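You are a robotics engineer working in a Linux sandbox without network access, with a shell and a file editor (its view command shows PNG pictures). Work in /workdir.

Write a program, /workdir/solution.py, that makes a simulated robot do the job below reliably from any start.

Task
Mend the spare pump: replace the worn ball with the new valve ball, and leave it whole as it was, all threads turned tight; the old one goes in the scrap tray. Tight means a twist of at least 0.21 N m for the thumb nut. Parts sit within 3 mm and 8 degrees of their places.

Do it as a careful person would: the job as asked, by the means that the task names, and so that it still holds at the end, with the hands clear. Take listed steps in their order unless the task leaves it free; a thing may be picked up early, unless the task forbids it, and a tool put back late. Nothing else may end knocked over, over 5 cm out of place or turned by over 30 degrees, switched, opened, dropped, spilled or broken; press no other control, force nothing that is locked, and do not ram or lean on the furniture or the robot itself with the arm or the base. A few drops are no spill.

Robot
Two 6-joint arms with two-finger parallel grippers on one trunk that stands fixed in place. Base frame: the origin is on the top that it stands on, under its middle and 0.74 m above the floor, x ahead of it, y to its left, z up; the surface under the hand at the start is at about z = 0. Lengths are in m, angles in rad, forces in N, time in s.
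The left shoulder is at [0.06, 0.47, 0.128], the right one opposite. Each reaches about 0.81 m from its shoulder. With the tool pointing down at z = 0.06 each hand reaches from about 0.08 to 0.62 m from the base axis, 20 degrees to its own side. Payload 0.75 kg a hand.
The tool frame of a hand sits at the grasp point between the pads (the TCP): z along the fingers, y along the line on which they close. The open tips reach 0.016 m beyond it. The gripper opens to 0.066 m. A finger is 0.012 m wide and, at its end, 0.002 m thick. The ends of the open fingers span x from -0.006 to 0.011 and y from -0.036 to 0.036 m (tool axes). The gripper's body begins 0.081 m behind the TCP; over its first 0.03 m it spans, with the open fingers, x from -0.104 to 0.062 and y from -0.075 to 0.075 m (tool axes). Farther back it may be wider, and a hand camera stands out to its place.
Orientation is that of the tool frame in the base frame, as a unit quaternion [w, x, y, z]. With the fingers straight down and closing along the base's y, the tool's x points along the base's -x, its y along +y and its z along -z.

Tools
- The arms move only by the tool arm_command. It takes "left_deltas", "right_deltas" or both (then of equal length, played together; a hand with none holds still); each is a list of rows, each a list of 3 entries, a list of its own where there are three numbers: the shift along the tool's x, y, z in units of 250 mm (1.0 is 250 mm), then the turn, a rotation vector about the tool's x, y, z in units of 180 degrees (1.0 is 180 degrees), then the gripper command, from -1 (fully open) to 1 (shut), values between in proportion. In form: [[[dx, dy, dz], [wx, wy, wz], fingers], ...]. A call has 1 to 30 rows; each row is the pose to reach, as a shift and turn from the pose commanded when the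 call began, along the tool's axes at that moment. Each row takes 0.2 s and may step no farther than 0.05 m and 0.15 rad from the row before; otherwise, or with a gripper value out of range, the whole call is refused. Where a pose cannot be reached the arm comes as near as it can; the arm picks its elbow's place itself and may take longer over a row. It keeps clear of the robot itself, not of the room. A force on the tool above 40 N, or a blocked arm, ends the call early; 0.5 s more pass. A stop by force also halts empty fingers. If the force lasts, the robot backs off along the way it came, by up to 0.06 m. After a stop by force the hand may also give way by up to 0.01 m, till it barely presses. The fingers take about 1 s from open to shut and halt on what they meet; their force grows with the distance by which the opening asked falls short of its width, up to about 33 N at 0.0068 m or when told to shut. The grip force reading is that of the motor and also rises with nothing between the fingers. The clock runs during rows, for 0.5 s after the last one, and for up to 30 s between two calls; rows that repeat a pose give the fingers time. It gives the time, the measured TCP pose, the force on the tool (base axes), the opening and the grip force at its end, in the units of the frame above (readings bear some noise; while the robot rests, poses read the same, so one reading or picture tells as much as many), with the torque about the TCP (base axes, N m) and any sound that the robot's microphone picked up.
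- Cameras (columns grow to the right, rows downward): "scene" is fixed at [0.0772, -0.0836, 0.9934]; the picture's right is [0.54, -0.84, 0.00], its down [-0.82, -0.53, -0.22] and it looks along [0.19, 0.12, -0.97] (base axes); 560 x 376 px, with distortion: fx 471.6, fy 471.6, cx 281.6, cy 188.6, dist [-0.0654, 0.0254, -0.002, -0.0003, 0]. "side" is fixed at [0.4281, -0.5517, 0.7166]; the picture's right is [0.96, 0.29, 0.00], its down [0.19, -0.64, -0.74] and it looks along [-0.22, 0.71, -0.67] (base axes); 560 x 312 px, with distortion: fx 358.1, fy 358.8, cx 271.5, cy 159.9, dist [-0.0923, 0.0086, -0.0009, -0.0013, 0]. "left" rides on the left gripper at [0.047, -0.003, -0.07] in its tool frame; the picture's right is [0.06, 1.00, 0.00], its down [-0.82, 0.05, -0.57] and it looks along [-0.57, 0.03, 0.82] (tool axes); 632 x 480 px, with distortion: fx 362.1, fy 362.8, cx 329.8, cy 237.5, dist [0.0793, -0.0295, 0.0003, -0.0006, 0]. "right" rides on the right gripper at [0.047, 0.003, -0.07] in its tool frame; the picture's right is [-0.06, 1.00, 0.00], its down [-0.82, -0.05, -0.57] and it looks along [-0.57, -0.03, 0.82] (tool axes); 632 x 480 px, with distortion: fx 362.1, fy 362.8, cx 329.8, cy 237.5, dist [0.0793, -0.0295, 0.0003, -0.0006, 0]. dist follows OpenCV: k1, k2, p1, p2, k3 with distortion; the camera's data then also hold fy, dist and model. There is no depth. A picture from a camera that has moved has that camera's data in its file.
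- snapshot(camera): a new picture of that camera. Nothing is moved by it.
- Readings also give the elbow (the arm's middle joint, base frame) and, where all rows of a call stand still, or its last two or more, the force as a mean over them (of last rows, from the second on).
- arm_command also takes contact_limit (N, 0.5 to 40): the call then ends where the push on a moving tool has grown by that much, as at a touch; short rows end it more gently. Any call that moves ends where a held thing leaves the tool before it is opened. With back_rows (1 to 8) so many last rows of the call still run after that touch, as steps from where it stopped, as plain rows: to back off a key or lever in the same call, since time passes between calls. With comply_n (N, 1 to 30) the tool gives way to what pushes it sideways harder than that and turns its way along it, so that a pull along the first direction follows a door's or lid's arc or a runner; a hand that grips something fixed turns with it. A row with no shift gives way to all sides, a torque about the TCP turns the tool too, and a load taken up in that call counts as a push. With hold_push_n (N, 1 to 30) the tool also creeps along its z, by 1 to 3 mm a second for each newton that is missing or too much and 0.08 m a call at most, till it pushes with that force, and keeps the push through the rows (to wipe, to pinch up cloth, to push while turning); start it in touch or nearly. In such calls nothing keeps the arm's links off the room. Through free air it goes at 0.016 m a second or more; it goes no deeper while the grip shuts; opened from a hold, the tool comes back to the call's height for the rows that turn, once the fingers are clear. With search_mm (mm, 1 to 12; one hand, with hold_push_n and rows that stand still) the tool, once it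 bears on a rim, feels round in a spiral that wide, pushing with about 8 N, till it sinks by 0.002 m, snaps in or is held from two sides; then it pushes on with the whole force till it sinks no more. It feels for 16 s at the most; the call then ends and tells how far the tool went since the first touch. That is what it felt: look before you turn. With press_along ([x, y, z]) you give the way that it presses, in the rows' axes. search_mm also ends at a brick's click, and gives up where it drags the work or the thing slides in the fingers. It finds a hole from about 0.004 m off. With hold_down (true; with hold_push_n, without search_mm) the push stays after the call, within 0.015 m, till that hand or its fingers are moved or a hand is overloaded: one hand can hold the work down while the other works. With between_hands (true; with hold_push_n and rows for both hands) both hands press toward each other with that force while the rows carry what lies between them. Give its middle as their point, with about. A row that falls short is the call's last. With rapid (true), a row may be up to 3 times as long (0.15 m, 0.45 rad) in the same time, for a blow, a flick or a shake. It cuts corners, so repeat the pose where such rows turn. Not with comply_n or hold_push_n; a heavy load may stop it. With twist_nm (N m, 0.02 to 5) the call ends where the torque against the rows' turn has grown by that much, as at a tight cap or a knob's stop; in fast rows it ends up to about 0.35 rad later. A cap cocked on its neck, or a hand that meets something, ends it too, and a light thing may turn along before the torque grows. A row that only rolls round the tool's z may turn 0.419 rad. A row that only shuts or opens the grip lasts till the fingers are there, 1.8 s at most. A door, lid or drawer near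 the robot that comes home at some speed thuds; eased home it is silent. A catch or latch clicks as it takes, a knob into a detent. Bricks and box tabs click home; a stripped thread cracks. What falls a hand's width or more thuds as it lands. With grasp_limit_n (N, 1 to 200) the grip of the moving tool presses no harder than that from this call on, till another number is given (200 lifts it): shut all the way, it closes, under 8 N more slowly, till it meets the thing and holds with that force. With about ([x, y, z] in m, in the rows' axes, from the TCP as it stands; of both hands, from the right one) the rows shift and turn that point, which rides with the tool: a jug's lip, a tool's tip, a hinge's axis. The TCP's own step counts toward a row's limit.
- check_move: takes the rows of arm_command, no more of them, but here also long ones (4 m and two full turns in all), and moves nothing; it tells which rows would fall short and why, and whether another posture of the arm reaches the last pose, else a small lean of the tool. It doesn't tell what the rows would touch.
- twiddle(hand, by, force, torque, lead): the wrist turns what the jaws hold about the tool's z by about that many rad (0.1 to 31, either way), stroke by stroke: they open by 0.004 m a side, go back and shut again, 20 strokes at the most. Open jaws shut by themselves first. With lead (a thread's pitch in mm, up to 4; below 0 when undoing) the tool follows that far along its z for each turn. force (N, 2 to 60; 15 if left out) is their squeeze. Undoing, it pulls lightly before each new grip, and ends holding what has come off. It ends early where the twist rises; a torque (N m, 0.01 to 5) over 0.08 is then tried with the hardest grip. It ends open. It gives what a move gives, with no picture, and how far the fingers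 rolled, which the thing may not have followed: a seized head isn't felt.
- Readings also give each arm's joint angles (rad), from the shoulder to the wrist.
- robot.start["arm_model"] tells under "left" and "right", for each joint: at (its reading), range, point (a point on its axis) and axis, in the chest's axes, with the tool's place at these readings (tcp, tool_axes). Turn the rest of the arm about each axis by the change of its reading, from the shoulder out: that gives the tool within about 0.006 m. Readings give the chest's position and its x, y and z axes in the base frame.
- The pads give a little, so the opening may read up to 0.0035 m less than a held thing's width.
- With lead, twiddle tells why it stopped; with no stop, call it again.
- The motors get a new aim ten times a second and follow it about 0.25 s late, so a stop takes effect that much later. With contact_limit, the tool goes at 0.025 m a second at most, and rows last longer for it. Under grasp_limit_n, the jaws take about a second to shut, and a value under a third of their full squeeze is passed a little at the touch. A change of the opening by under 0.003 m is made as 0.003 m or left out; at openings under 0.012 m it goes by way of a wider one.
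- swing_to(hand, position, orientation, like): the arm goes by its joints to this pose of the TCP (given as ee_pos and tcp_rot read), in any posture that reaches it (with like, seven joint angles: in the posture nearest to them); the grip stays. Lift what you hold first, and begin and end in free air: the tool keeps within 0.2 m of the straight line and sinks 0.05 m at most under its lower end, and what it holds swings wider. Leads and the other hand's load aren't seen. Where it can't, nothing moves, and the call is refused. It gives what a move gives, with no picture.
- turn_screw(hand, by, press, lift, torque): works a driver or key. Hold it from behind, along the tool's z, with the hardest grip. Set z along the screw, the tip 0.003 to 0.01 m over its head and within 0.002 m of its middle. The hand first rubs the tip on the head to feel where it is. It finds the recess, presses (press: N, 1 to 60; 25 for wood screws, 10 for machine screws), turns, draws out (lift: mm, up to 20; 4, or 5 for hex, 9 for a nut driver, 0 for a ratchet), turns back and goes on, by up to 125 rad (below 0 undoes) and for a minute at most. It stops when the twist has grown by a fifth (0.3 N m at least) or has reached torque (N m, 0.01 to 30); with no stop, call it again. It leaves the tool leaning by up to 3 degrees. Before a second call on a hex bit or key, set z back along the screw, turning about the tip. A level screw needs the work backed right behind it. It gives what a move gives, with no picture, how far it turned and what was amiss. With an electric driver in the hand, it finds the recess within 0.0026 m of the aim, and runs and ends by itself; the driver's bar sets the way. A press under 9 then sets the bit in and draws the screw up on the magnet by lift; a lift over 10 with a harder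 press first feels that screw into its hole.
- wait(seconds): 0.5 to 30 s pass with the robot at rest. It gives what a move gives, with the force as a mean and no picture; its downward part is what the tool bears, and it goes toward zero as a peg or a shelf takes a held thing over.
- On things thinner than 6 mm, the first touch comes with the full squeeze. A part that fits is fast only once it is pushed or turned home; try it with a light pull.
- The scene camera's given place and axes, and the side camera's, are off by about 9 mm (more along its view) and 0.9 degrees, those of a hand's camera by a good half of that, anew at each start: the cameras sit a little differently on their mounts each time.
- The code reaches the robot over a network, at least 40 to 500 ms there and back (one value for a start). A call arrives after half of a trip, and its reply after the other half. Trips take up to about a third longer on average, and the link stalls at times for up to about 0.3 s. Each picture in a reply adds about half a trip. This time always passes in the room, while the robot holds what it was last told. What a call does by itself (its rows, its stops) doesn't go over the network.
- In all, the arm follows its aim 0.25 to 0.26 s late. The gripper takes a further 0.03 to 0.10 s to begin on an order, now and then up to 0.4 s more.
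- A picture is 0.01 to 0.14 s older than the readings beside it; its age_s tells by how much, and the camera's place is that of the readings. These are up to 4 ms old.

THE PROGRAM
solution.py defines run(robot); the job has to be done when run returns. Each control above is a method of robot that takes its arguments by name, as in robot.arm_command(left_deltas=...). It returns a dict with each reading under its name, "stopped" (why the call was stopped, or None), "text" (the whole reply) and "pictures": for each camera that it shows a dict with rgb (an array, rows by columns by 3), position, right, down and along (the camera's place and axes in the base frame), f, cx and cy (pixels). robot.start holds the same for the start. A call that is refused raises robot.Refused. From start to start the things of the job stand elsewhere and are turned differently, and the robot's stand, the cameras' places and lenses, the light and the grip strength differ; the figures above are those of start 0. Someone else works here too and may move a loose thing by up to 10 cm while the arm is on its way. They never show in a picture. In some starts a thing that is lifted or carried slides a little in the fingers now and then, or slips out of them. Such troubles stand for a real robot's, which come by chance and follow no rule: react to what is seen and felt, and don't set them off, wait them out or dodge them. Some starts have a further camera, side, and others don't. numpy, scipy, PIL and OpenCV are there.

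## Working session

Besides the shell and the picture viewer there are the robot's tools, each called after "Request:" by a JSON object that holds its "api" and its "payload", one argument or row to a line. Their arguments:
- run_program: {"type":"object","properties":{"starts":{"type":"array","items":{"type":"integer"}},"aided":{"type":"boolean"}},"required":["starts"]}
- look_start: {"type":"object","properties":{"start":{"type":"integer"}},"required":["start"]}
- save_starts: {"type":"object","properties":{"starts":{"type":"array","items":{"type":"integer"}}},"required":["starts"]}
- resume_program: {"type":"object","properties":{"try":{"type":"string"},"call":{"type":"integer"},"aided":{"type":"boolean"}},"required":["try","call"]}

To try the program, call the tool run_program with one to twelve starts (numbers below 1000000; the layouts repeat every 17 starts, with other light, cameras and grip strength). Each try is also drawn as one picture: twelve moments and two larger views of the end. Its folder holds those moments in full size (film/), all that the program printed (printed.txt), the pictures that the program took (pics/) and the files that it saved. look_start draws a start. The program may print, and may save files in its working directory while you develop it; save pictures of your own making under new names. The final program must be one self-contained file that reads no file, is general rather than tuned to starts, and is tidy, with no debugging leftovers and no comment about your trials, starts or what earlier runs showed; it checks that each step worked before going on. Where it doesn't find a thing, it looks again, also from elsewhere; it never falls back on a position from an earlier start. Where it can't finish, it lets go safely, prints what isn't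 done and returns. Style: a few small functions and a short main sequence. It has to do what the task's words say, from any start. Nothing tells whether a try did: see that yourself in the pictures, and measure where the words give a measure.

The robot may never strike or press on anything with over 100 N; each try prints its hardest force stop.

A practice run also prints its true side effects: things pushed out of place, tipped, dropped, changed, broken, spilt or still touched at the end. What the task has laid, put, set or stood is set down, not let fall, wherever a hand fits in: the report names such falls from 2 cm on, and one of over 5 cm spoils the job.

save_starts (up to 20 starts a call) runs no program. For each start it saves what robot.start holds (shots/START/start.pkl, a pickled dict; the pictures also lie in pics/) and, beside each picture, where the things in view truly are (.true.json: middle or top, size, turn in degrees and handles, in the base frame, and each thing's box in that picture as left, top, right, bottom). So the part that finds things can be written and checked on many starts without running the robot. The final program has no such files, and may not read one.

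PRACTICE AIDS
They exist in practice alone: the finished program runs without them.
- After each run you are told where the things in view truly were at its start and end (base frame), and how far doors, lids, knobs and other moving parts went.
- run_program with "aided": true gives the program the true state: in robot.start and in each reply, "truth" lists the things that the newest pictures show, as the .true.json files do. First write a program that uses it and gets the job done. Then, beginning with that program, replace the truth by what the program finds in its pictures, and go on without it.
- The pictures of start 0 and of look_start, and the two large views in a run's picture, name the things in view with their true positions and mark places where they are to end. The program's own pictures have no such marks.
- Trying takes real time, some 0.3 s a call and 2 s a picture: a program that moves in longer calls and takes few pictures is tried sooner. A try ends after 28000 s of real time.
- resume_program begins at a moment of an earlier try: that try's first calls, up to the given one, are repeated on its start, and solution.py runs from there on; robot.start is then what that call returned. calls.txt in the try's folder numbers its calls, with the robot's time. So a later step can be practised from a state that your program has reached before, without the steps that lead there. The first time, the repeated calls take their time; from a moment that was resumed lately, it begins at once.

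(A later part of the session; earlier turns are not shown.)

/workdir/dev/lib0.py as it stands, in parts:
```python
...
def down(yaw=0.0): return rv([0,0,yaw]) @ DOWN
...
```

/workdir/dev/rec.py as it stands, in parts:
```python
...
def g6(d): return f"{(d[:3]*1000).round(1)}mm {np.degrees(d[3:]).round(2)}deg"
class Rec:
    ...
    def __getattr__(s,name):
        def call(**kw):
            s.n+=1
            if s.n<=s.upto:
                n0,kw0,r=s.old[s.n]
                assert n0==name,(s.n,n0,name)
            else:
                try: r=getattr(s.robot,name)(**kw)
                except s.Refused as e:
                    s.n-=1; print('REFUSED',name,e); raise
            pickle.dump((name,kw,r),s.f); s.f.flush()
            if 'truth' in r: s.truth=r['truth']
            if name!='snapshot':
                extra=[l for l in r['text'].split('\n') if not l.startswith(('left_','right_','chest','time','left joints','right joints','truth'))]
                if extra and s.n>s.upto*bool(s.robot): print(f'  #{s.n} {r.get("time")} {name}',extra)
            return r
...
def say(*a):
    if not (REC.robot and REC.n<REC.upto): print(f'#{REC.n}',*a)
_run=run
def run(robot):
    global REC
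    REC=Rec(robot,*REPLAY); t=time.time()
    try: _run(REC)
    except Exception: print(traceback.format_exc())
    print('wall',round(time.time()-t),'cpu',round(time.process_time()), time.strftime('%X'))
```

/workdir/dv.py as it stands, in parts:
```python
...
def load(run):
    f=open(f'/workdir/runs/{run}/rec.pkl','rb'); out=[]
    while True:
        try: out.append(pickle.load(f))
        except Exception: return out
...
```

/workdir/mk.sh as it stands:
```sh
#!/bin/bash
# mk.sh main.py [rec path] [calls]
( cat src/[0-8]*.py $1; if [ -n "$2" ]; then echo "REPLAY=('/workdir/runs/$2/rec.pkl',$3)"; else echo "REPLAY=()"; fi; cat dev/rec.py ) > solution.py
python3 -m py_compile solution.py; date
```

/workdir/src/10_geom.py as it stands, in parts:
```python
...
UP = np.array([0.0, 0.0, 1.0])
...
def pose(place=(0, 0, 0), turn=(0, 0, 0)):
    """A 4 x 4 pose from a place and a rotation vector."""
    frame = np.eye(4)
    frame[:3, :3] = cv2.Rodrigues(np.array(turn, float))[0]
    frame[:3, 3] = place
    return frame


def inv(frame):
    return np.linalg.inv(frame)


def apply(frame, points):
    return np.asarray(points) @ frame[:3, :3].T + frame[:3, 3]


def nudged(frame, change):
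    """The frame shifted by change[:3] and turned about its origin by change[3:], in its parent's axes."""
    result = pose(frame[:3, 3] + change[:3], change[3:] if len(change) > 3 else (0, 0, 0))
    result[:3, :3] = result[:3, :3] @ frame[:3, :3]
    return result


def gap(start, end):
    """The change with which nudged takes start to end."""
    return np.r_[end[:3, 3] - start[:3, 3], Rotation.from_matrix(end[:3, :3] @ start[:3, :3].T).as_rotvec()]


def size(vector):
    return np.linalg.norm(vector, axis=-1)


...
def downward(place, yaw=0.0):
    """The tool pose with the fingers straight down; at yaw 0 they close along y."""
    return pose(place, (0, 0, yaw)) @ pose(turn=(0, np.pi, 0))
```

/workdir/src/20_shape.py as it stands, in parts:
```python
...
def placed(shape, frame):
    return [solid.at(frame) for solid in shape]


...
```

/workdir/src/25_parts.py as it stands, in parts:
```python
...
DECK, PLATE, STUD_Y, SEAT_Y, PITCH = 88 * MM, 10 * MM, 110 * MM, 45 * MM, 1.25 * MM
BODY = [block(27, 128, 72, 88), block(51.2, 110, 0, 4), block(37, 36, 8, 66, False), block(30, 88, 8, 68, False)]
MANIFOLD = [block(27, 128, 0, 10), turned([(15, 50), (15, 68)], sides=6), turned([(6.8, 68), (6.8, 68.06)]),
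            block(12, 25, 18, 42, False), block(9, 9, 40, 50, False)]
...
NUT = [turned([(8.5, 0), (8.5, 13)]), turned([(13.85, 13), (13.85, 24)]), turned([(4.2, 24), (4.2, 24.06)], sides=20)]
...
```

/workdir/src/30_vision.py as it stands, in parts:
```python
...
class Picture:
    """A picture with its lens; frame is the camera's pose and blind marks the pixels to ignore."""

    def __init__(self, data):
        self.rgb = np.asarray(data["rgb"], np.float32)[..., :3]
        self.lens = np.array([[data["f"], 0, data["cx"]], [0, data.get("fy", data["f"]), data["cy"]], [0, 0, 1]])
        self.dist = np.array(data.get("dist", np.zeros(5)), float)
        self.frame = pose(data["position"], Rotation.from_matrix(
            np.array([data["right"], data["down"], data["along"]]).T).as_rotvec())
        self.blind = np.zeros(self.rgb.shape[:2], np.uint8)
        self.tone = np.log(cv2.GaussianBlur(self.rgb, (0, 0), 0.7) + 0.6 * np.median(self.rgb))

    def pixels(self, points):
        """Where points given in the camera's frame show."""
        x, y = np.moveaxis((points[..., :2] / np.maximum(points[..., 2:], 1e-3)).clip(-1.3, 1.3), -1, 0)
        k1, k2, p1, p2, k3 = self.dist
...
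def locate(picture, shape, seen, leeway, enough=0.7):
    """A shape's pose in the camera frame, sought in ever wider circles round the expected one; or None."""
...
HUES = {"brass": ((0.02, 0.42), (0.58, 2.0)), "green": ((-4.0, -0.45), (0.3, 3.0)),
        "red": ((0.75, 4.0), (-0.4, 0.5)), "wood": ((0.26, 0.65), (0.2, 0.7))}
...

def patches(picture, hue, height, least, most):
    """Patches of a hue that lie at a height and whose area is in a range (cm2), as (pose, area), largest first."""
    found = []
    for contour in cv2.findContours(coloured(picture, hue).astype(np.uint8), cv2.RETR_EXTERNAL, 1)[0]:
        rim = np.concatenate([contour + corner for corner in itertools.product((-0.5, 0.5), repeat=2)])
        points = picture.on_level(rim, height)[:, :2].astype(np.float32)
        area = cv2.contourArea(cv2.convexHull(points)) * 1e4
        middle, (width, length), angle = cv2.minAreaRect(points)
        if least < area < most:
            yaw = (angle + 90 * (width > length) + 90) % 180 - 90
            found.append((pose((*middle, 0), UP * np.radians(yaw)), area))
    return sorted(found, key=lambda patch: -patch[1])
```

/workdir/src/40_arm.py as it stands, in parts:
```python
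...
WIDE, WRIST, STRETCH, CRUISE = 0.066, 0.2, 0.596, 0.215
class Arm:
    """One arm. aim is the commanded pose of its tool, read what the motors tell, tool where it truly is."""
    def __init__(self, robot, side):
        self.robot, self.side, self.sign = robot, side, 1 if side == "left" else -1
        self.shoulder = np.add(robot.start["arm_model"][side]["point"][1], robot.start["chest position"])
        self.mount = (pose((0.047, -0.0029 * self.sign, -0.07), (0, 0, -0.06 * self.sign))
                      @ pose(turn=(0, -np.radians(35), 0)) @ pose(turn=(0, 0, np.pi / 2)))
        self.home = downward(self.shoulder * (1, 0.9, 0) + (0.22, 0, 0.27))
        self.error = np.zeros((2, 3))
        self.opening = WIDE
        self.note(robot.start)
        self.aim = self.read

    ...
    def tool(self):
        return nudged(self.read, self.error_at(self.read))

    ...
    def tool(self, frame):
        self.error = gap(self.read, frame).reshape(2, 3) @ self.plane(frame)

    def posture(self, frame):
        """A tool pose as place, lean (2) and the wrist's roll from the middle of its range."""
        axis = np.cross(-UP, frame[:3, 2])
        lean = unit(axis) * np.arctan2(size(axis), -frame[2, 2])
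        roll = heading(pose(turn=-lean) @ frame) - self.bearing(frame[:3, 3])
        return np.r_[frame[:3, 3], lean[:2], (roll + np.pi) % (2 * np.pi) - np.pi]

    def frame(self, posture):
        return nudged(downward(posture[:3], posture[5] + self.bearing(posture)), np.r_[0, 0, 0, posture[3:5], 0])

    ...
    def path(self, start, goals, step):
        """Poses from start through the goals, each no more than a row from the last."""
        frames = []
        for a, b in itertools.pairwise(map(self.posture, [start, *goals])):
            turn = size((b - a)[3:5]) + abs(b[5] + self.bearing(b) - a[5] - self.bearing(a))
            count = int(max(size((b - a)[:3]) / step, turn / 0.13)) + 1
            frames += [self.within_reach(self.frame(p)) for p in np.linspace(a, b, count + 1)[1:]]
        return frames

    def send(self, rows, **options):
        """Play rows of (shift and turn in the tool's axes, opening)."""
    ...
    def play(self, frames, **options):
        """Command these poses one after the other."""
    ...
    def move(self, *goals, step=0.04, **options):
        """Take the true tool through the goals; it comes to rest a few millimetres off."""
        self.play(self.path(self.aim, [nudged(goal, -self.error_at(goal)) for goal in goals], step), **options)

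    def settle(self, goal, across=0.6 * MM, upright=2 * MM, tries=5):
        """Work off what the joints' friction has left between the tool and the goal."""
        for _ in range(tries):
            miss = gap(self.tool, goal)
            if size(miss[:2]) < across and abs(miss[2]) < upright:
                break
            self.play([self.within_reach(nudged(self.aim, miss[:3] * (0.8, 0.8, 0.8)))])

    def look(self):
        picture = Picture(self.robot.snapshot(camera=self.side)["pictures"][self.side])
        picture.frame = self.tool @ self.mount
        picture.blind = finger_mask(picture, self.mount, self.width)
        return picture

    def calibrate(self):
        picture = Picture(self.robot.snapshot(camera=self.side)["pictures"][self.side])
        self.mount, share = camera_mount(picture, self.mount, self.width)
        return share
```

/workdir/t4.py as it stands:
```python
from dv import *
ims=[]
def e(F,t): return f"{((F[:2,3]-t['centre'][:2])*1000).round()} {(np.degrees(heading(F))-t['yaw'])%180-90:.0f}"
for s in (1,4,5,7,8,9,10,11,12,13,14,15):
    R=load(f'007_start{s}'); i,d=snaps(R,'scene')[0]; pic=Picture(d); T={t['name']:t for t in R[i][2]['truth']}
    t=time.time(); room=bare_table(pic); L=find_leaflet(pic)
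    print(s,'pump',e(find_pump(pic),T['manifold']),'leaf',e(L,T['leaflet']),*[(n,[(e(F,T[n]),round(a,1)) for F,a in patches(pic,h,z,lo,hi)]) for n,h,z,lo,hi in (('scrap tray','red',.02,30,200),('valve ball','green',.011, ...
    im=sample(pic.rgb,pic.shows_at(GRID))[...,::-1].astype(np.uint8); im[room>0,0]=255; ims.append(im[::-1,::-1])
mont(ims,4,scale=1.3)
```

View /workdir/view/a.jpg

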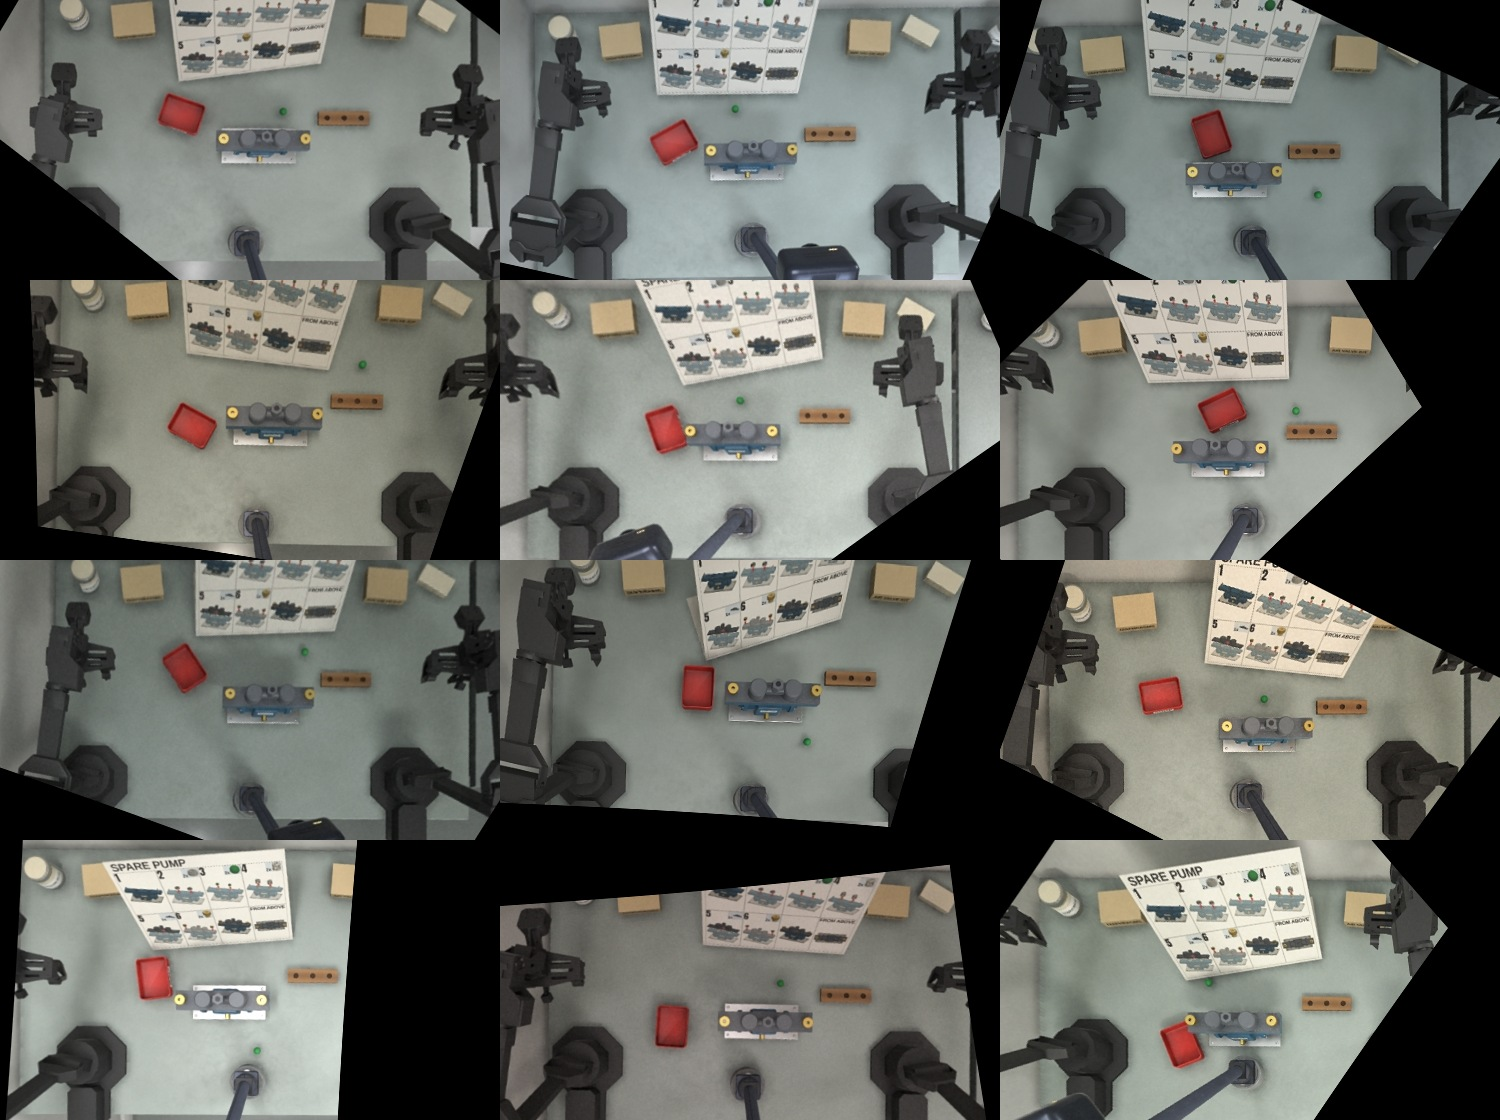

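```bash
cd /workdir && cat > t5.py <<'E'
from dv import *
import json,collections
C=collections.defaultdict(list)
for s in range(57):
    st=pickle.load(open(f'shots/{s}/start.pkl','rb'))
    for cam in ('scene','left','right'):
        pic=Picture(st['pictures'][cam]); L=np.log(cv2.GaussianBlur(pic.rgb,(0,0),.8)+4); H=np.dstack([L[...,0]-L[...,1],L[...,1]-L[...,2]]); k=cam=='scene'
        med=np.median(H[L[...,1]>np.median(L[...,1])],0); C[k,'table'].append(med)
        for t in json.load(open(f'shots/{s}/pics/000_{cam}.true.json'))['things']:
            if 'box' not in t or t['name'] in('leaflet','manifold','sealed lacquer tin'): continue
            a,b,c,d=t['box']
            if min(a,b)<0 or c>H.shape[1] or d>H.shape[0]: continue
            h=H[b:d,a:c].reshape(-1,2); m=size(h-med); v=np.median(h[m>np.percentile(m,65)],0)
            if size(v-med)>.25: C[k,t['name']].append(v)
for k in sorted(C): v=np.array(C[k]); print(k,len(v),np.percentile(v,[0,10,50,90,100],axis=0).T.round(2).tolist())
E
python3 t5.py
```

```text
(False, 'ball rest') 46 [[0.23, 0.26, 0.29, 0.34, 0.4], [0.3, 0.33, 0.37, 0.41, 0.46]]
(False, 'scrap tray') 29 [[0.95, 0.99, 1.05, 1.11, 1.15], [0.0, 0.03, 0.09, 0.13, 0.15]]
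(False, 'sealed spares carton') 10 [[0.1, 0.1, 0.15, 0.17, 0.19], [0.25, 0.25, 0.28, 0.32, 0.34]]
(False, 'table') 114 [[-0.09, -0.06, -0.01, 0.04, 0.11], [-0.02, 0.03, 0.06, 0.1, 0.14]]
(False, 'thumb nut') 46 [[0.1, 0.12, 0.15, 0.2, 0.24], [0.48, 0.57, 0.63, 0.68, 0.73]]
(False, 'valve ball') 68 [[-0.98, -0.93, -0.87, -0.81, -0.48], [0.28, 0.59, 0.65, 0.7, 0.74]]
(True, 'ball rest') 50 [[0.16, 0.23, 0.28, 0.34, 0.35], [0.19, 0.28, 0.34, 0.39, 0.42]]
(True, 'scrap tray') 56 [[0.67, 0.91, 1.04, 1.11, 1.22], [-0.04, 0.03, 0.07, 0.12, 0.14]]
(True, 'sealed spares carton') 9 [[0.11, 0.12, 0.13, 0.18, 0.18], [0.26, 0.27, 0.29, 0.3, 0.3]]
(True, 'table') 57 [[-0.11, -0.07, -0.03, 0.02, 0.03], [-0.04, 0.02, 0.05, 0.09, 0.11]]
(True, 'thumb nut') 113 [[0.0, 0.11, 0.15, 0.19, 0.21], [0.33, 0.48, 0.55, 0.6, 0.63]]
(True, 'valve ball') 55 [[-0.84, -0.81, -0.74, -0.68, -0.49], [0.45, 0.49, 0.56, 0.62, 0.64]]
```

```bash
cd /workdir && python3 - <<'E'
s=open('src/30_vision.py').read()
a=s.index('HUES = '); b=s.index('def patches')
s=s[:a]+'''HUES = {"table": (0, 0), "carton": (0.16, 0.22), "wood": (0.31, 0.3), "brass": (0.17, 0.5),
        "green": (-0.7, 0.52), "red": (1.0, 0.02), "blue": (-0.6, -0.3)}


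def coloured(picture, name):
    """The pixels whose hue is nearer to the named one than to any other."""
    nearest = np.argmin([size(picture.hue - np.float32(hue)) for hue in HUES.values()], 0)
    return (nearest == list(HUES).index(name)) & (picture.blind == 0)


'''+s[b:]
s=s.replace('''    """A picture with its lens; frame is the camera's pose and blind marks the pixels to ignore."""

    def __init__(self, data):''','''    """A picture with its lens; frame is the camera's pose and blind marks the pixels to ignore.

    hue holds the log ratios of red to green and of green to blue, less those of the table (the cast).
    """

    def __init__(self, data, cast=None):''').replace('''np.median(self.rgb))
''','''np.median(self.rgb))
        hue = -np.diff(np.log(cv2.GaussianBlur(self.rgb, (0, 0), 0.8) + 4))
        self.cast = np.median(hue[self.rgb[..., 1] >= np.median(self.rgb[..., 1])], 0) if cast is None else cast
        self.hue = hue - self.cast
''')
open('src/30_vision.py','w').write(s)
s=open('src/40_arm.py').read()
s=s.replace('''["pictures"][self.side])
        picture.frame =''','''["pictures"][self.side], self.cast)
        picture.frame =''').replace('''        return share
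''','''        self.cast = picture.cast
        return share
''').replace("        self.opening = WIDE\n","        self.opening, self.cast = WIDE, None\n")
open('src/40_arm.py','w').write(s)
E
python3 t4.py
```

```text
Traceback (most recent call last):
  File "/workdir/t4.py", line 7, in <module>
    print(s,'pump',e(find_pump(pic),T['manifold']),'leaf',e(L,T['leaflet']),*[(n,[(e(F,T[n]),round(a,1)) for F,a in patches(pic,h,z,lo,hi)]) for n,h,z,lo,hi in (('scrap tray','red',.02,30,200),('valve ball','green',.011,1,12),('ball rest','wood',.01,20,120))],round(time.time()-t,1))
                                                              ~^^^^^^^^^^^
KeyError: 'leaflet'
```

```bash
cd /workdir && sed -i "s/R\[i\]\[2\]\['truth'\]/R[0]['truth']/" t4.py && python3 t4.py
```

```text
1 pump [-1. 16.] -0 leaf [ 5. 22.] -2 ('scrap tray', [('[ 2. 21.] 0', 117.8)]) ('valve ball', [('[373.  -4.] 58', 3.9), ('[ 0. 15.] -35', 3.4)]) ('ball rest', [('[-0. 15.] 1', 55.5)]) 0.6
4 pump [-2.  3.] 1 leaf [4. 7.] -1 ('scrap tray', [('[-5.  5.] 1', 116.4)]) ('valve ball', [('[317. -93.] 72', 4.3), ('[-2.  6.] 72', 3.8)]) ('ball rest', [('[0. 5.] 1', 53.1), ('[ 17. 427.] -33', 21.3)]) 0.4
5 pump [-2.  4.] 0 leaf [ 3. 11.] -1 ('scrap tray', [('[-1.  5.] -0', 118.4)]) ('valve ball', [('[562. 141.] 5', 6.2), ('[-2. -1.] -86', 3.7)]) ('ball rest', [('[-1.  3.] 1', 60.3)]) 0.4
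7 pump [ -7. -19.] -1 leaf [ -5. -22.] -1 ('scrap tray', [('[ -4. -16.] -1', 119.2)]) ('valve ball', [('[299. 135.] 37', 6.2), ('[-10. -29.] 38', 4.4)]) ('ball rest', [('[-13. -25.] -1', 62.9)]) 0.4
8 pump [-5. 18.] 0 leaf [-1. 20.] -2 ('scrap tray', [('[-5. 23.] -1', 121.2)]) ('valve ball', [('[373. -42.] -85', 4.9), ('[-4. 19.] -81', 3.7)]) ('ball rest', [('[-6. 17.] 1', 51.1)]) 0.4
9 pump [-3.  6.] 0 leaf [ 5. 12.] 0 ('scrap tray', [('[-3.  8.] 0', 120.7)]) ('valve ball', [('[396. 197.] 74', 7.0), ('[-1.  6.] 76', 4.0)]) ('ball rest', [('[-3.  7.] 1', 61.7)]) 0.4
10 pump [-4.  4.] -0 leaf [-0.  2.] -2 ('scrap tray', [('[-2. -1.] -0', 113.2)]) ('valve ball', [('[-7.  3.] -3', 4.1), ('[324. -21.] -2', 3.9)]) ('ball rest', [('[ -91. -606.] 88', 97.8), ('[-7.  8.] 0', 51.2), ('[ 66. 525.] 63', 28.5)]) 0.4
11 pump [ 2. -5.] -1 leaf [  4. -11.] -2 ('scrap tray', [('[ 9. -3.] -2', 117.2)]) ('valve ball', [('[640. -28.] -75', 5.9), ('[-2. -3.] 20', 4.0)]) ('ball rest', [('[-5. -4.] -1', 61.5)]) 0.4
12 pump [ 9. 15.] 1 leaf [18. 17.] -1 ('scrap tray', [('[ 9. 15.] 0', 117.1)]) ('valve ball', [('[11. 17.] -74', 3.8)]) ('ball rest', [('[12. 22.] 1', 60.1)]) 0.4Traceback (most recent call last):
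  File "/workdir/t4.py", line 7, in <module>
    print(s,'pump',e(find_pump(pic),T['manifold']),'leaf',e(L,T['leaflet']),*[(n,[(e(F,T[n]),round(a,1)) for F,a in patches(pic,h,z,lo,hi)]) for n,h,z,lo,hi in (('scrap tray','red',.02,30,200),('valve ball','green',.011,1,12),('ball rest','wood',.01,20,120))],round(time.time()-t,1))
                   ~^^^^^^^^^^^^^^^^^^^^^^^^^^^^^^
  File "/workdir/t4.py", line 3, in e
    def e(F,t): return f"{((F[:2,3]-t['centre'][:2])*1000).round()} {(np.degrees(heading(F))-t['yaw'])%180-90:.0f}"
                            ~^^^^^^
TypeError: 'NoneType' object is not subscriptable
```

```bash
cd /workdir && python3 - <<'E'
s=open('src/30_vision.py').read()
s=s.replace('''        self.hue = hue - self.cast
''','''        glare = self.rgb[..., :1] > 243
        self.hue = (hue - self.cast) * np.where(glare, np.float32(1.8), np.float32(1))
''')
open('src/30_vision.py','w').write(s)
s=open('src/40_arm.py').read()
s=s.replace('''    def look(self):''','''    def travel(self, goal, height=CRUISE):
        """Go up, across and down."""
        self.move(*(raised(frame, max(0, height - frame[2, 3])) for frame in (self.tool, goal)), goal)

    def grip(self, opening):
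        self.send([(np.zeros(6), opening)])

    def roll_rows(self, angle, rise, opening):
        count = int(abs(angle) / 0.415) + 1
        return [(np.array([0, 0, -rise, 0, 0, -angle]) * (k + 1) / count, opening) for k in range(count)]

    def roll_to(self, roll, rise=0.0, **options):
        """Turn about the tool's own axis."""
        self.send(self.roll_rows(roll - self.posture(self.aim)[5], rise, self.opening), **options)

    def look(self):''')
s=s.replace('''            count = int(max(size((b - a)[:3]) / step, turn / 0.13)) + 1
''','''            count = int(max(size((b - a)[:3]) / step, turn / 0.13) + 0.999)
''')
open('src/40_arm.py','w').write(s)
s=open('src/10_geom.py').read()
s=s.replace('''def gap(''','''def raised(frame, height):
    return nudged(frame, UP * height)


def gap(''')
open('src/10_geom.py','w').write(s)
s=open('dev/rec.py').read()
s=s.replace("print(f'  #{s.n} {r.get(\"time\")} {name}',extra)","say(name,extra)")
s=s.replace("    if not (REC.robot and REC.n<REC.upto): print(f'#{REC.n}',*a)","    print(f'#{REC.n} {REC.t}',*a,file=LOGF,flush=True)")
s=s.replace("            if 'truth' in r:","            s.t=r.get('time',s.t)\n            if 'truth' in r:").replace("s.n=0;","s.n=0; s.t=0;")
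s=s.replace("    global REC\n","    global REC,LOGF\n    LOGF=open('log.txt','w') if robot else None\n")
s+='''
def DEBUG(picture,shape,found,share,information): say('fit',len(shape),round(float(share),2))
def st(a,tag=''): say(tag,a.side[0],'at',(a.tool[:3,3]*1000).round(1),'lean',np.degrees(a.posture(a.tool)[3:]).round(1),'lag',g6(gap(a.aim,a.read)),'f',a.force,'tq',a.torque,'w',a.width)
def tr(*names): say([(t['name'],t['centre'],t['yaw'],t['tilt']) for t in REC.truth or [] if 'centre' in t and any(n in t['name'] for n in names)])
'''
open('dev/rec.py','w').write(s)
E
python3 t4.py | tail -3 | cut -c1-200
cat > dev/e5.py <<'E'

def run(robot):
    arms=[Arm(robot,'left'),Arm(robot,'right')]
    c=[t for t in robot.start['truth'] if t['name']=='manifold'][0]['centre']; P=pose((c[0],c[1],0))
    nuts={1:0.098,-1:0.098}; man=[1]
    def shape(): return BODY+placed(MANIFOLD,pose(UP*DECK))*man[0]+sum([placed(NUT,pose((0,.11*s,z))) for s,z in nuts.items()],[])
    def sight(a,lee=[.02]*3+[.06]*3,enough=.7):
        pic=a.look(); s=locate(pic,shape(),inv(pic.frame)@P,lee,enough)
        if s is not None: a.tool=P@inv(s)@inv(a.mount)
        say('err',g6(a.error.ravel())); return pic
    for a in arms: a.move(a.home); a.calibrate()
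    for a in arms:
        top=apply(P,(0,.11*a.sign,.122)); a.opening=0.04
        a.travel(downward(top+UP*.06,-a.sign*1.3)); sight(a)
        G=downward(top,-a.sign*1.3); a.move(raised(G,.025)); sight(a); a.settle(raised(G,.025),1e-3,.01); a.move(G); st(a,'down'); a.settle(G); st(a,'settled')
        n=7 if a.sign==1 else 5
        for k in range(12):
            a.roll_to(-2.9); a.grip(0.019); a.roll_to(2.9,0.00115); st(a,'rolled'); nuts[a.sign]+=.00115
            if k>=n:
                z=a.read[2,3]; A0=a.aim
                a.play([raised(a.aim,z-a.aim[2,3]+0.016)]); st(a,'pull'); a.look(); tr('nut')
                if a.read[2,3]-z>0.006: break
                a.play([A0])
            a.grip(0.038)
        del nuts[a.sign]
        a.move(raised(a.tool,.04)); st(a,'up'); a.look(); a.roll_to(0); a.look(); tr('nut')
        G=downward((0.2,0.3*a.sign,0.024),-a.sign*1.0); a.travel(raised(G,.02),.17); st(a,'over'); a.look(); tr('nut')
        a.send([(np.zeros(6),a.opening)],hold_push_n=2) if a.sign==1 else a.move(raised(G,-.02),contact_limit=5)
        st(a,'set'); a.look(); tr('nut'); a.grip(.04); st(a,'open'); a.move(raised(G,.05)); st(a); a.look(); tr('nut'); a.travel(a.home); st(a)
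    a=arms[0] if c[1]>0 else arms[1]
    G=downward(apply(P,(0,0,.154))); a.travel(raised(G,.035)); sight(a); a.settle(raised(G,.03),1e-3,.01); a.move(G); a.settle(G); sight(a); st(a,'at port'); a.grip(0.015); st(a,'grip'); sight(a)
    for h in (.015,.03,.05,.06):
        a.move(raised(G,h)); st(a,'lift'); a.look(); tr('manifold','cage','ball')
    man[0]=0
    G=downward((0.36,0.4*a.sign,.066)); a.travel(raised(G,.03)); st(a,'over'); a.look(); tr('manifold')
    a.send([(np.zeros(6),a.opening)],hold_push_n=3); st(a,'set'); a.grip(.04); a.move(raised(G,.05)); a.look(); tr('manifold'); a.opening=WIDE; a.travel(a.home)
    robot.snapshot(camera='scene'); say(REC.truth)
    for a in arms:
        for x,y,z,yaw in ((0,0.02,.2,0),(0,0.045,.16,0),(-.04,0.045,.14,0),(-.03,0.09,.14,-.7),(0,0.11,.15,-1.57),(0,0.045,.17,-1.57)):
            a.travel(downward(apply(P,(x,y*a.sign,z)),yaw*a.sign),0); st(a); a.look()
        a.travel(a.home)
E
./mk.sh dev/e5.py
```

```text
10 pump [-4.  4.] -0 leaf [-0.  2.] -2 ('scrap tray', [('[-2. -1.] -0', 113.2)]) ('valve ball', [('[-7.  3.] -3', 4.1), ('[324. -21.] -2', 3.9)]) ('ball rest', [('[ -91. -606.] 88', 97.8), ('[-7.  8.]
11 pump [ 2. -5.] -1 leaf [  4. -11.] -2 ('scrap tray', [('[ 9. -3.] -2', 117.2)]) ('valve ball', [('[640. -28.] -75', 5.9), ('[-2. -3.] 20', 4.0)]) ('ball rest', [('[-5. -4.] -1', 61.5)]) 0.4
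12 pump [10. 15.] 0 leaf [18. 17.] -1 ('scrap tray', [('[ 9. 15.] 0', 117.1)]) ('valve ball', [('[11. 17.] -74', 3.8)]) ('ball rest', [('[12. 22.] 1', 60.1)]) 0.5
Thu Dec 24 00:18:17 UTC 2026Traceback (most recent call last):
  File "/workdir/t4.py", line 7, in <module>
    print(s,'pump',e(find_pump(pic),T['manifold']),'leaf',e(L,T['leaflet']),*[(n,[(e(F,T[n]),round(a,1)) for F,a in patches(pic,h,z,lo,hi)]) for n,h,z,lo,hi in (('scrap tray','red',.02,30,200),('valve ball','green',.011,1,12),('ball rest','wood',.01,20,120))],round(time.time()-t,1))
                   ~^^^^^^^^^^^^^^^^^^^^^^^^^^^^^^
  File "/workdir/t4.py", line 3, in e
    def e(F,t): return f"{((F[:2,3]-t['centre'][:2])*1000).round()} {(np.degrees(heading(F))-t['yaw'])%180-90:.0f}"
                            ~^^^^^^
TypeError: 'NoneType' object is not subscriptable
```

Request:
{"api": "run_program", "payload": {
  "starts": [4,5,8,9],
  "aided": true
}}

```text
start 4: the program ran to its end; ended at 257 s after 168 calls; force stops 0; side effects: none; picture: runs/008_start4/film.png
truly, at the start (base frame, m): valve ball middle [0.393, 0.041, 0.011], turned 95.0 degrees; manifold middle [0.235, 0.01, 0.122], turned -90.0 degrees; thumb nut middle [0.235, 0.12, 0.11], turned -90.0 degrees; thumb nut middle [0.235, -0.1, 0.11], turned -90.0 degrees; pump scrap top [0.293, 0.223, 0.004], turned -62.0 degrees; scrap tray middle [0.293, 0.223, 0.015], turned -62.0 degrees; ball rest middle [0.315, -0.24, 0.006], turned -90.0 degrees; leaflet middle [0.536, 0.063, 0.133], turned -90.0 degrees
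truly, at the end (base frame, m): valve seat middle [0.235, 0.055, 0.092], turned -90.0 degrees; valve ball middle [0.235, 0.055, 0.108], turned -90.0 degrees; ball cage middle [0.234, 0.056, 0.111], turned -89.0 degrees; valve seat middle [0.235, -0.035, 0.092], turned -90.0 degrees; valve ball middle [0.393, 0.041, 0.011], turned 95.0 degrees; ball cage middle [0.234, -0.034, 0.111], turned -89.0 degrees; manifold middle [0.357, 0.408, 0.034], turned -89.0 degrees; thumb nut middle [0.243, 0.277, 0.012], turned -110.0 degrees; thumb nut middle [0.203, -0.298, 0.012], turned -107.0 degrees; worn ball middle [0.235, -0.035, 0.108], turned -90.0 degrees; pump scrap top [0.294, 0.222, 0.004], turned -61.0 degrees; ball rest middle [0.315, -0.24, 0.006], turned -90.0 degrees; scrap tray middle [0.294, 0.222, 0.015], turned -61.0 degrees; sealed spares carton middle [0.595, -0.355, 0.015], turned -94.0 degrees; sealed spares carton middle [0.595, 0.375, 0.015], turned -84.0 degrees; sealed lacquer tin middle [0.605, 0.54, 0.039], turned -45.0 degrees
wall 365 cpu 4 00:24:44

start 5: the program ran to its end; ended at 257 s after 163 calls; force stops 0; side effects: none; picture: runs/008_start5/film.png
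truly, at the start (base frame, m): valve ball middle [0.137, -0.198, 0.011], turned -30.0 degrees; manifold middle [0.185, 0.06, 0.122], turned -90.0 degrees; thumb nut middle [0.185, 0.17, 0.11], turned -90.0 degrees; thumb nut middle [0.185, -0.05, 0.11], turned -90.0 degrees; pump scrap top [0.313, 0.113, 0.004], turned 19.0 degrees; scrap tray middle [0.313, 0.113, 0.015], turned 19.0 degrees; ball rest middle [0.265, -0.19, 0.006], turned -90.0 degrees; leaflet middle [0.517, 0.079, 0.133], turned -94.0 degrees; sealed spares carton middle [0.545, -0.305, 0.015], turned -94.0 degrees
truly, at the end (base frame, m): valve seat middle [0.185, 0.105, 0.092], turned -90.0 degrees; valve ball middle [0.185, 0.105, 0.108], turned -90.0 degrees; ball cage middle [0.184, 0.106, 0.111], turned -90.0 degrees; valve seat middle [0.185, 0.015, 0.092], turned -90.0 degrees; valve ball middle [0.137, -0.198, 0.011], turned -30.0 degrees; ball cage middle [0.185, 0.016, 0.111], turned -89.0 degrees; manifold middle [0.358, 0.404, 0.034], turned -90.0 degrees; thumb nut middle [0.201, 0.299, 0.012], turned -133.0 degrees; thumb nut middle [0.203, -0.296, 0.012], turned -108.0 degrees; worn ball middle [0.185, 0.015, 0.108], turned -90.0 degrees; pump scrap top [0.313, 0.113, 0.004], turned 19.0 degrees; ball rest middle [0.265, -0.19, 0.006], turned -90.0 degrees; sealed spares carton middle [0.545, 0.425, 0.015], turned -84.0 degrees; sealed spares carton middle [0.545, -0.305, 0.015], turned -94.0 degrees; painted swatch middle [0.565, -0.46, 0.009], turned -120.0 degrees; sealed lacquer tin middle [0.555, 0.59, 0.039], turned -45.0 degrees
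wall 360 cpu 3 00:24:40

start 8: the program ran to its end; ended at 253 s after 160 calls; force stops 0; side effects: none; picture: runs/008_start8/film.png
truly, at the start (base frame, m): valve ball middle [0.36, 0.009, 0.011], turned -64.0 degrees; manifold middle [0.235, 0.01, 0.122], turned -90.0 degrees; thumb nut middle [0.235, 0.12, 0.11], turned -90.0 degrees; thumb nut middle [0.235, -0.1, 0.11], turned -90.0 degrees; pump scrap top [0.271, 0.222, 0.004], turned 19.0 degrees; scrap tray middle [0.271, 0.222, 0.015], turned 19.0 degrees; ball rest middle [0.315, -0.24, 0.006], turned -90.0 degrees; leaflet middle [0.541, -0.01, 0.133], turned -79.0 degrees
truly, at the end (base frame, m): valve seat middle [0.235, 0.055, 0.092], turned -90.0 degrees; valve ball middle [0.235, 0.055, 0.108], turned -90.0 degrees; ball cage middle [0.235, 0.056, 0.111], turned -90.0 degrees; valve seat middle [0.235, -0.034, 0.092], turned -90.0 degrees; valve ball middle [0.36, 0.009, 0.011], turned -64.0 degrees; ball cage middle [0.234, -0.034, 0.111], turned -89.0 degrees; manifold middle [0.362, 0.396, 0.034], turned -90.0 degrees; thumb nut middle [0.208, 0.299, 0.012], turned -129.0 degrees; thumb nut middle [0.203, -0.297, 0.012], turned -105.0 degrees; worn ball middle [0.235, -0.034, 0.108], turned -90.0 degrees; pump scrap top [0.271, 0.222, 0.004], turned 19.0 degrees; ball rest middle [0.315, -0.24, 0.006], turned -90.0 degrees; scrap tray middle [0.271, 0.222, 0.015], turned 19.0 degrees; sealed spares carton middle [0.595, 0.375, 0.015], turned -84.0 degrees; sealed spares carton middle [0.595, -0.355, 0.015], turned -94.0 degrees; sealed lacquer tin middle [0.605, 0.54, 0.039], turned -45.0 degrees
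wall 356 cpu 3 00:24:34

start 9: the program ran to its end; ended at 238 s after 163 calls; force stops 0; side effects: none; picture: runs/008_start9/film.png
truly, at the start (base frame, m): valve ball middle [0.326, -0.143, 0.011], turned -38.0 degrees; manifold middle [0.185, 0.06, 0.122], turned -90.0 degrees; thumb nut middle [0.185, 0.17, 0.11], turned -90.0 degrees; thumb nut middle [0.185, -0.05, 0.11], turned -90.0 degrees; pump scrap top [0.325, 0.072, 0.004], turned -65.0 degrees; ball rest middle [0.265, -0.19, 0.006], turned -90.0 degrees; scrap tray middle [0.325, 0.072, 0.015], turned -65.0 degrees; leaflet middle [0.515, 0.088, 0.133], turned -89.0 degrees; sealed spares carton middle [0.545, 0.425, 0.015], turned -84.0 degrees
truly, at the end (base frame, m): valve seat middle [0.185, 0.105, 0.092], turned -90.0 degrees; valve ball middle [0.185, 0.105, 0.108], turned -90.0 degrees; ball cage middle [0.185, 0.106, 0.111], turned -90.0 degrees; valve seat middle [0.185, 0.015, 0.092], turned -90.0 degrees; valve ball middle [0.326, -0.143, 0.011], turned -38.0 degrees; ball cage middle [0.185, 0.017, 0.112], turned -90.0 degrees; manifold middle [0.36, 0.401, 0.034], turned -92.0 degrees; thumb nut middle [0.186, 0.274, 0.013], turned 179.0 degrees; thumb nut middle [0.204, -0.293, 0.012], turned -108.0 degrees; worn ball middle [0.185, 0.015, 0.108], turned -90.0 degrees; pump scrap top [0.325, 0.072, 0.004], turned -65.0 degrees; ball rest middle [0.265, -0.19, 0.006], turned -90.0 degrees; sealed spares carton middle [0.545, 0.425, 0.015], turned -84.0 degrees; sealed spares carton middle [0.545, -0.305, 0.015], turned -94.0 degrees; painted swatch middle [0.565, -0.46, 0.009], turned -120.0 degrees; sealed lacquer tin middle [0.555, 0.59, 0.039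], turned -45.0 degrees
wall 340 cpu 4 00:24:18
```

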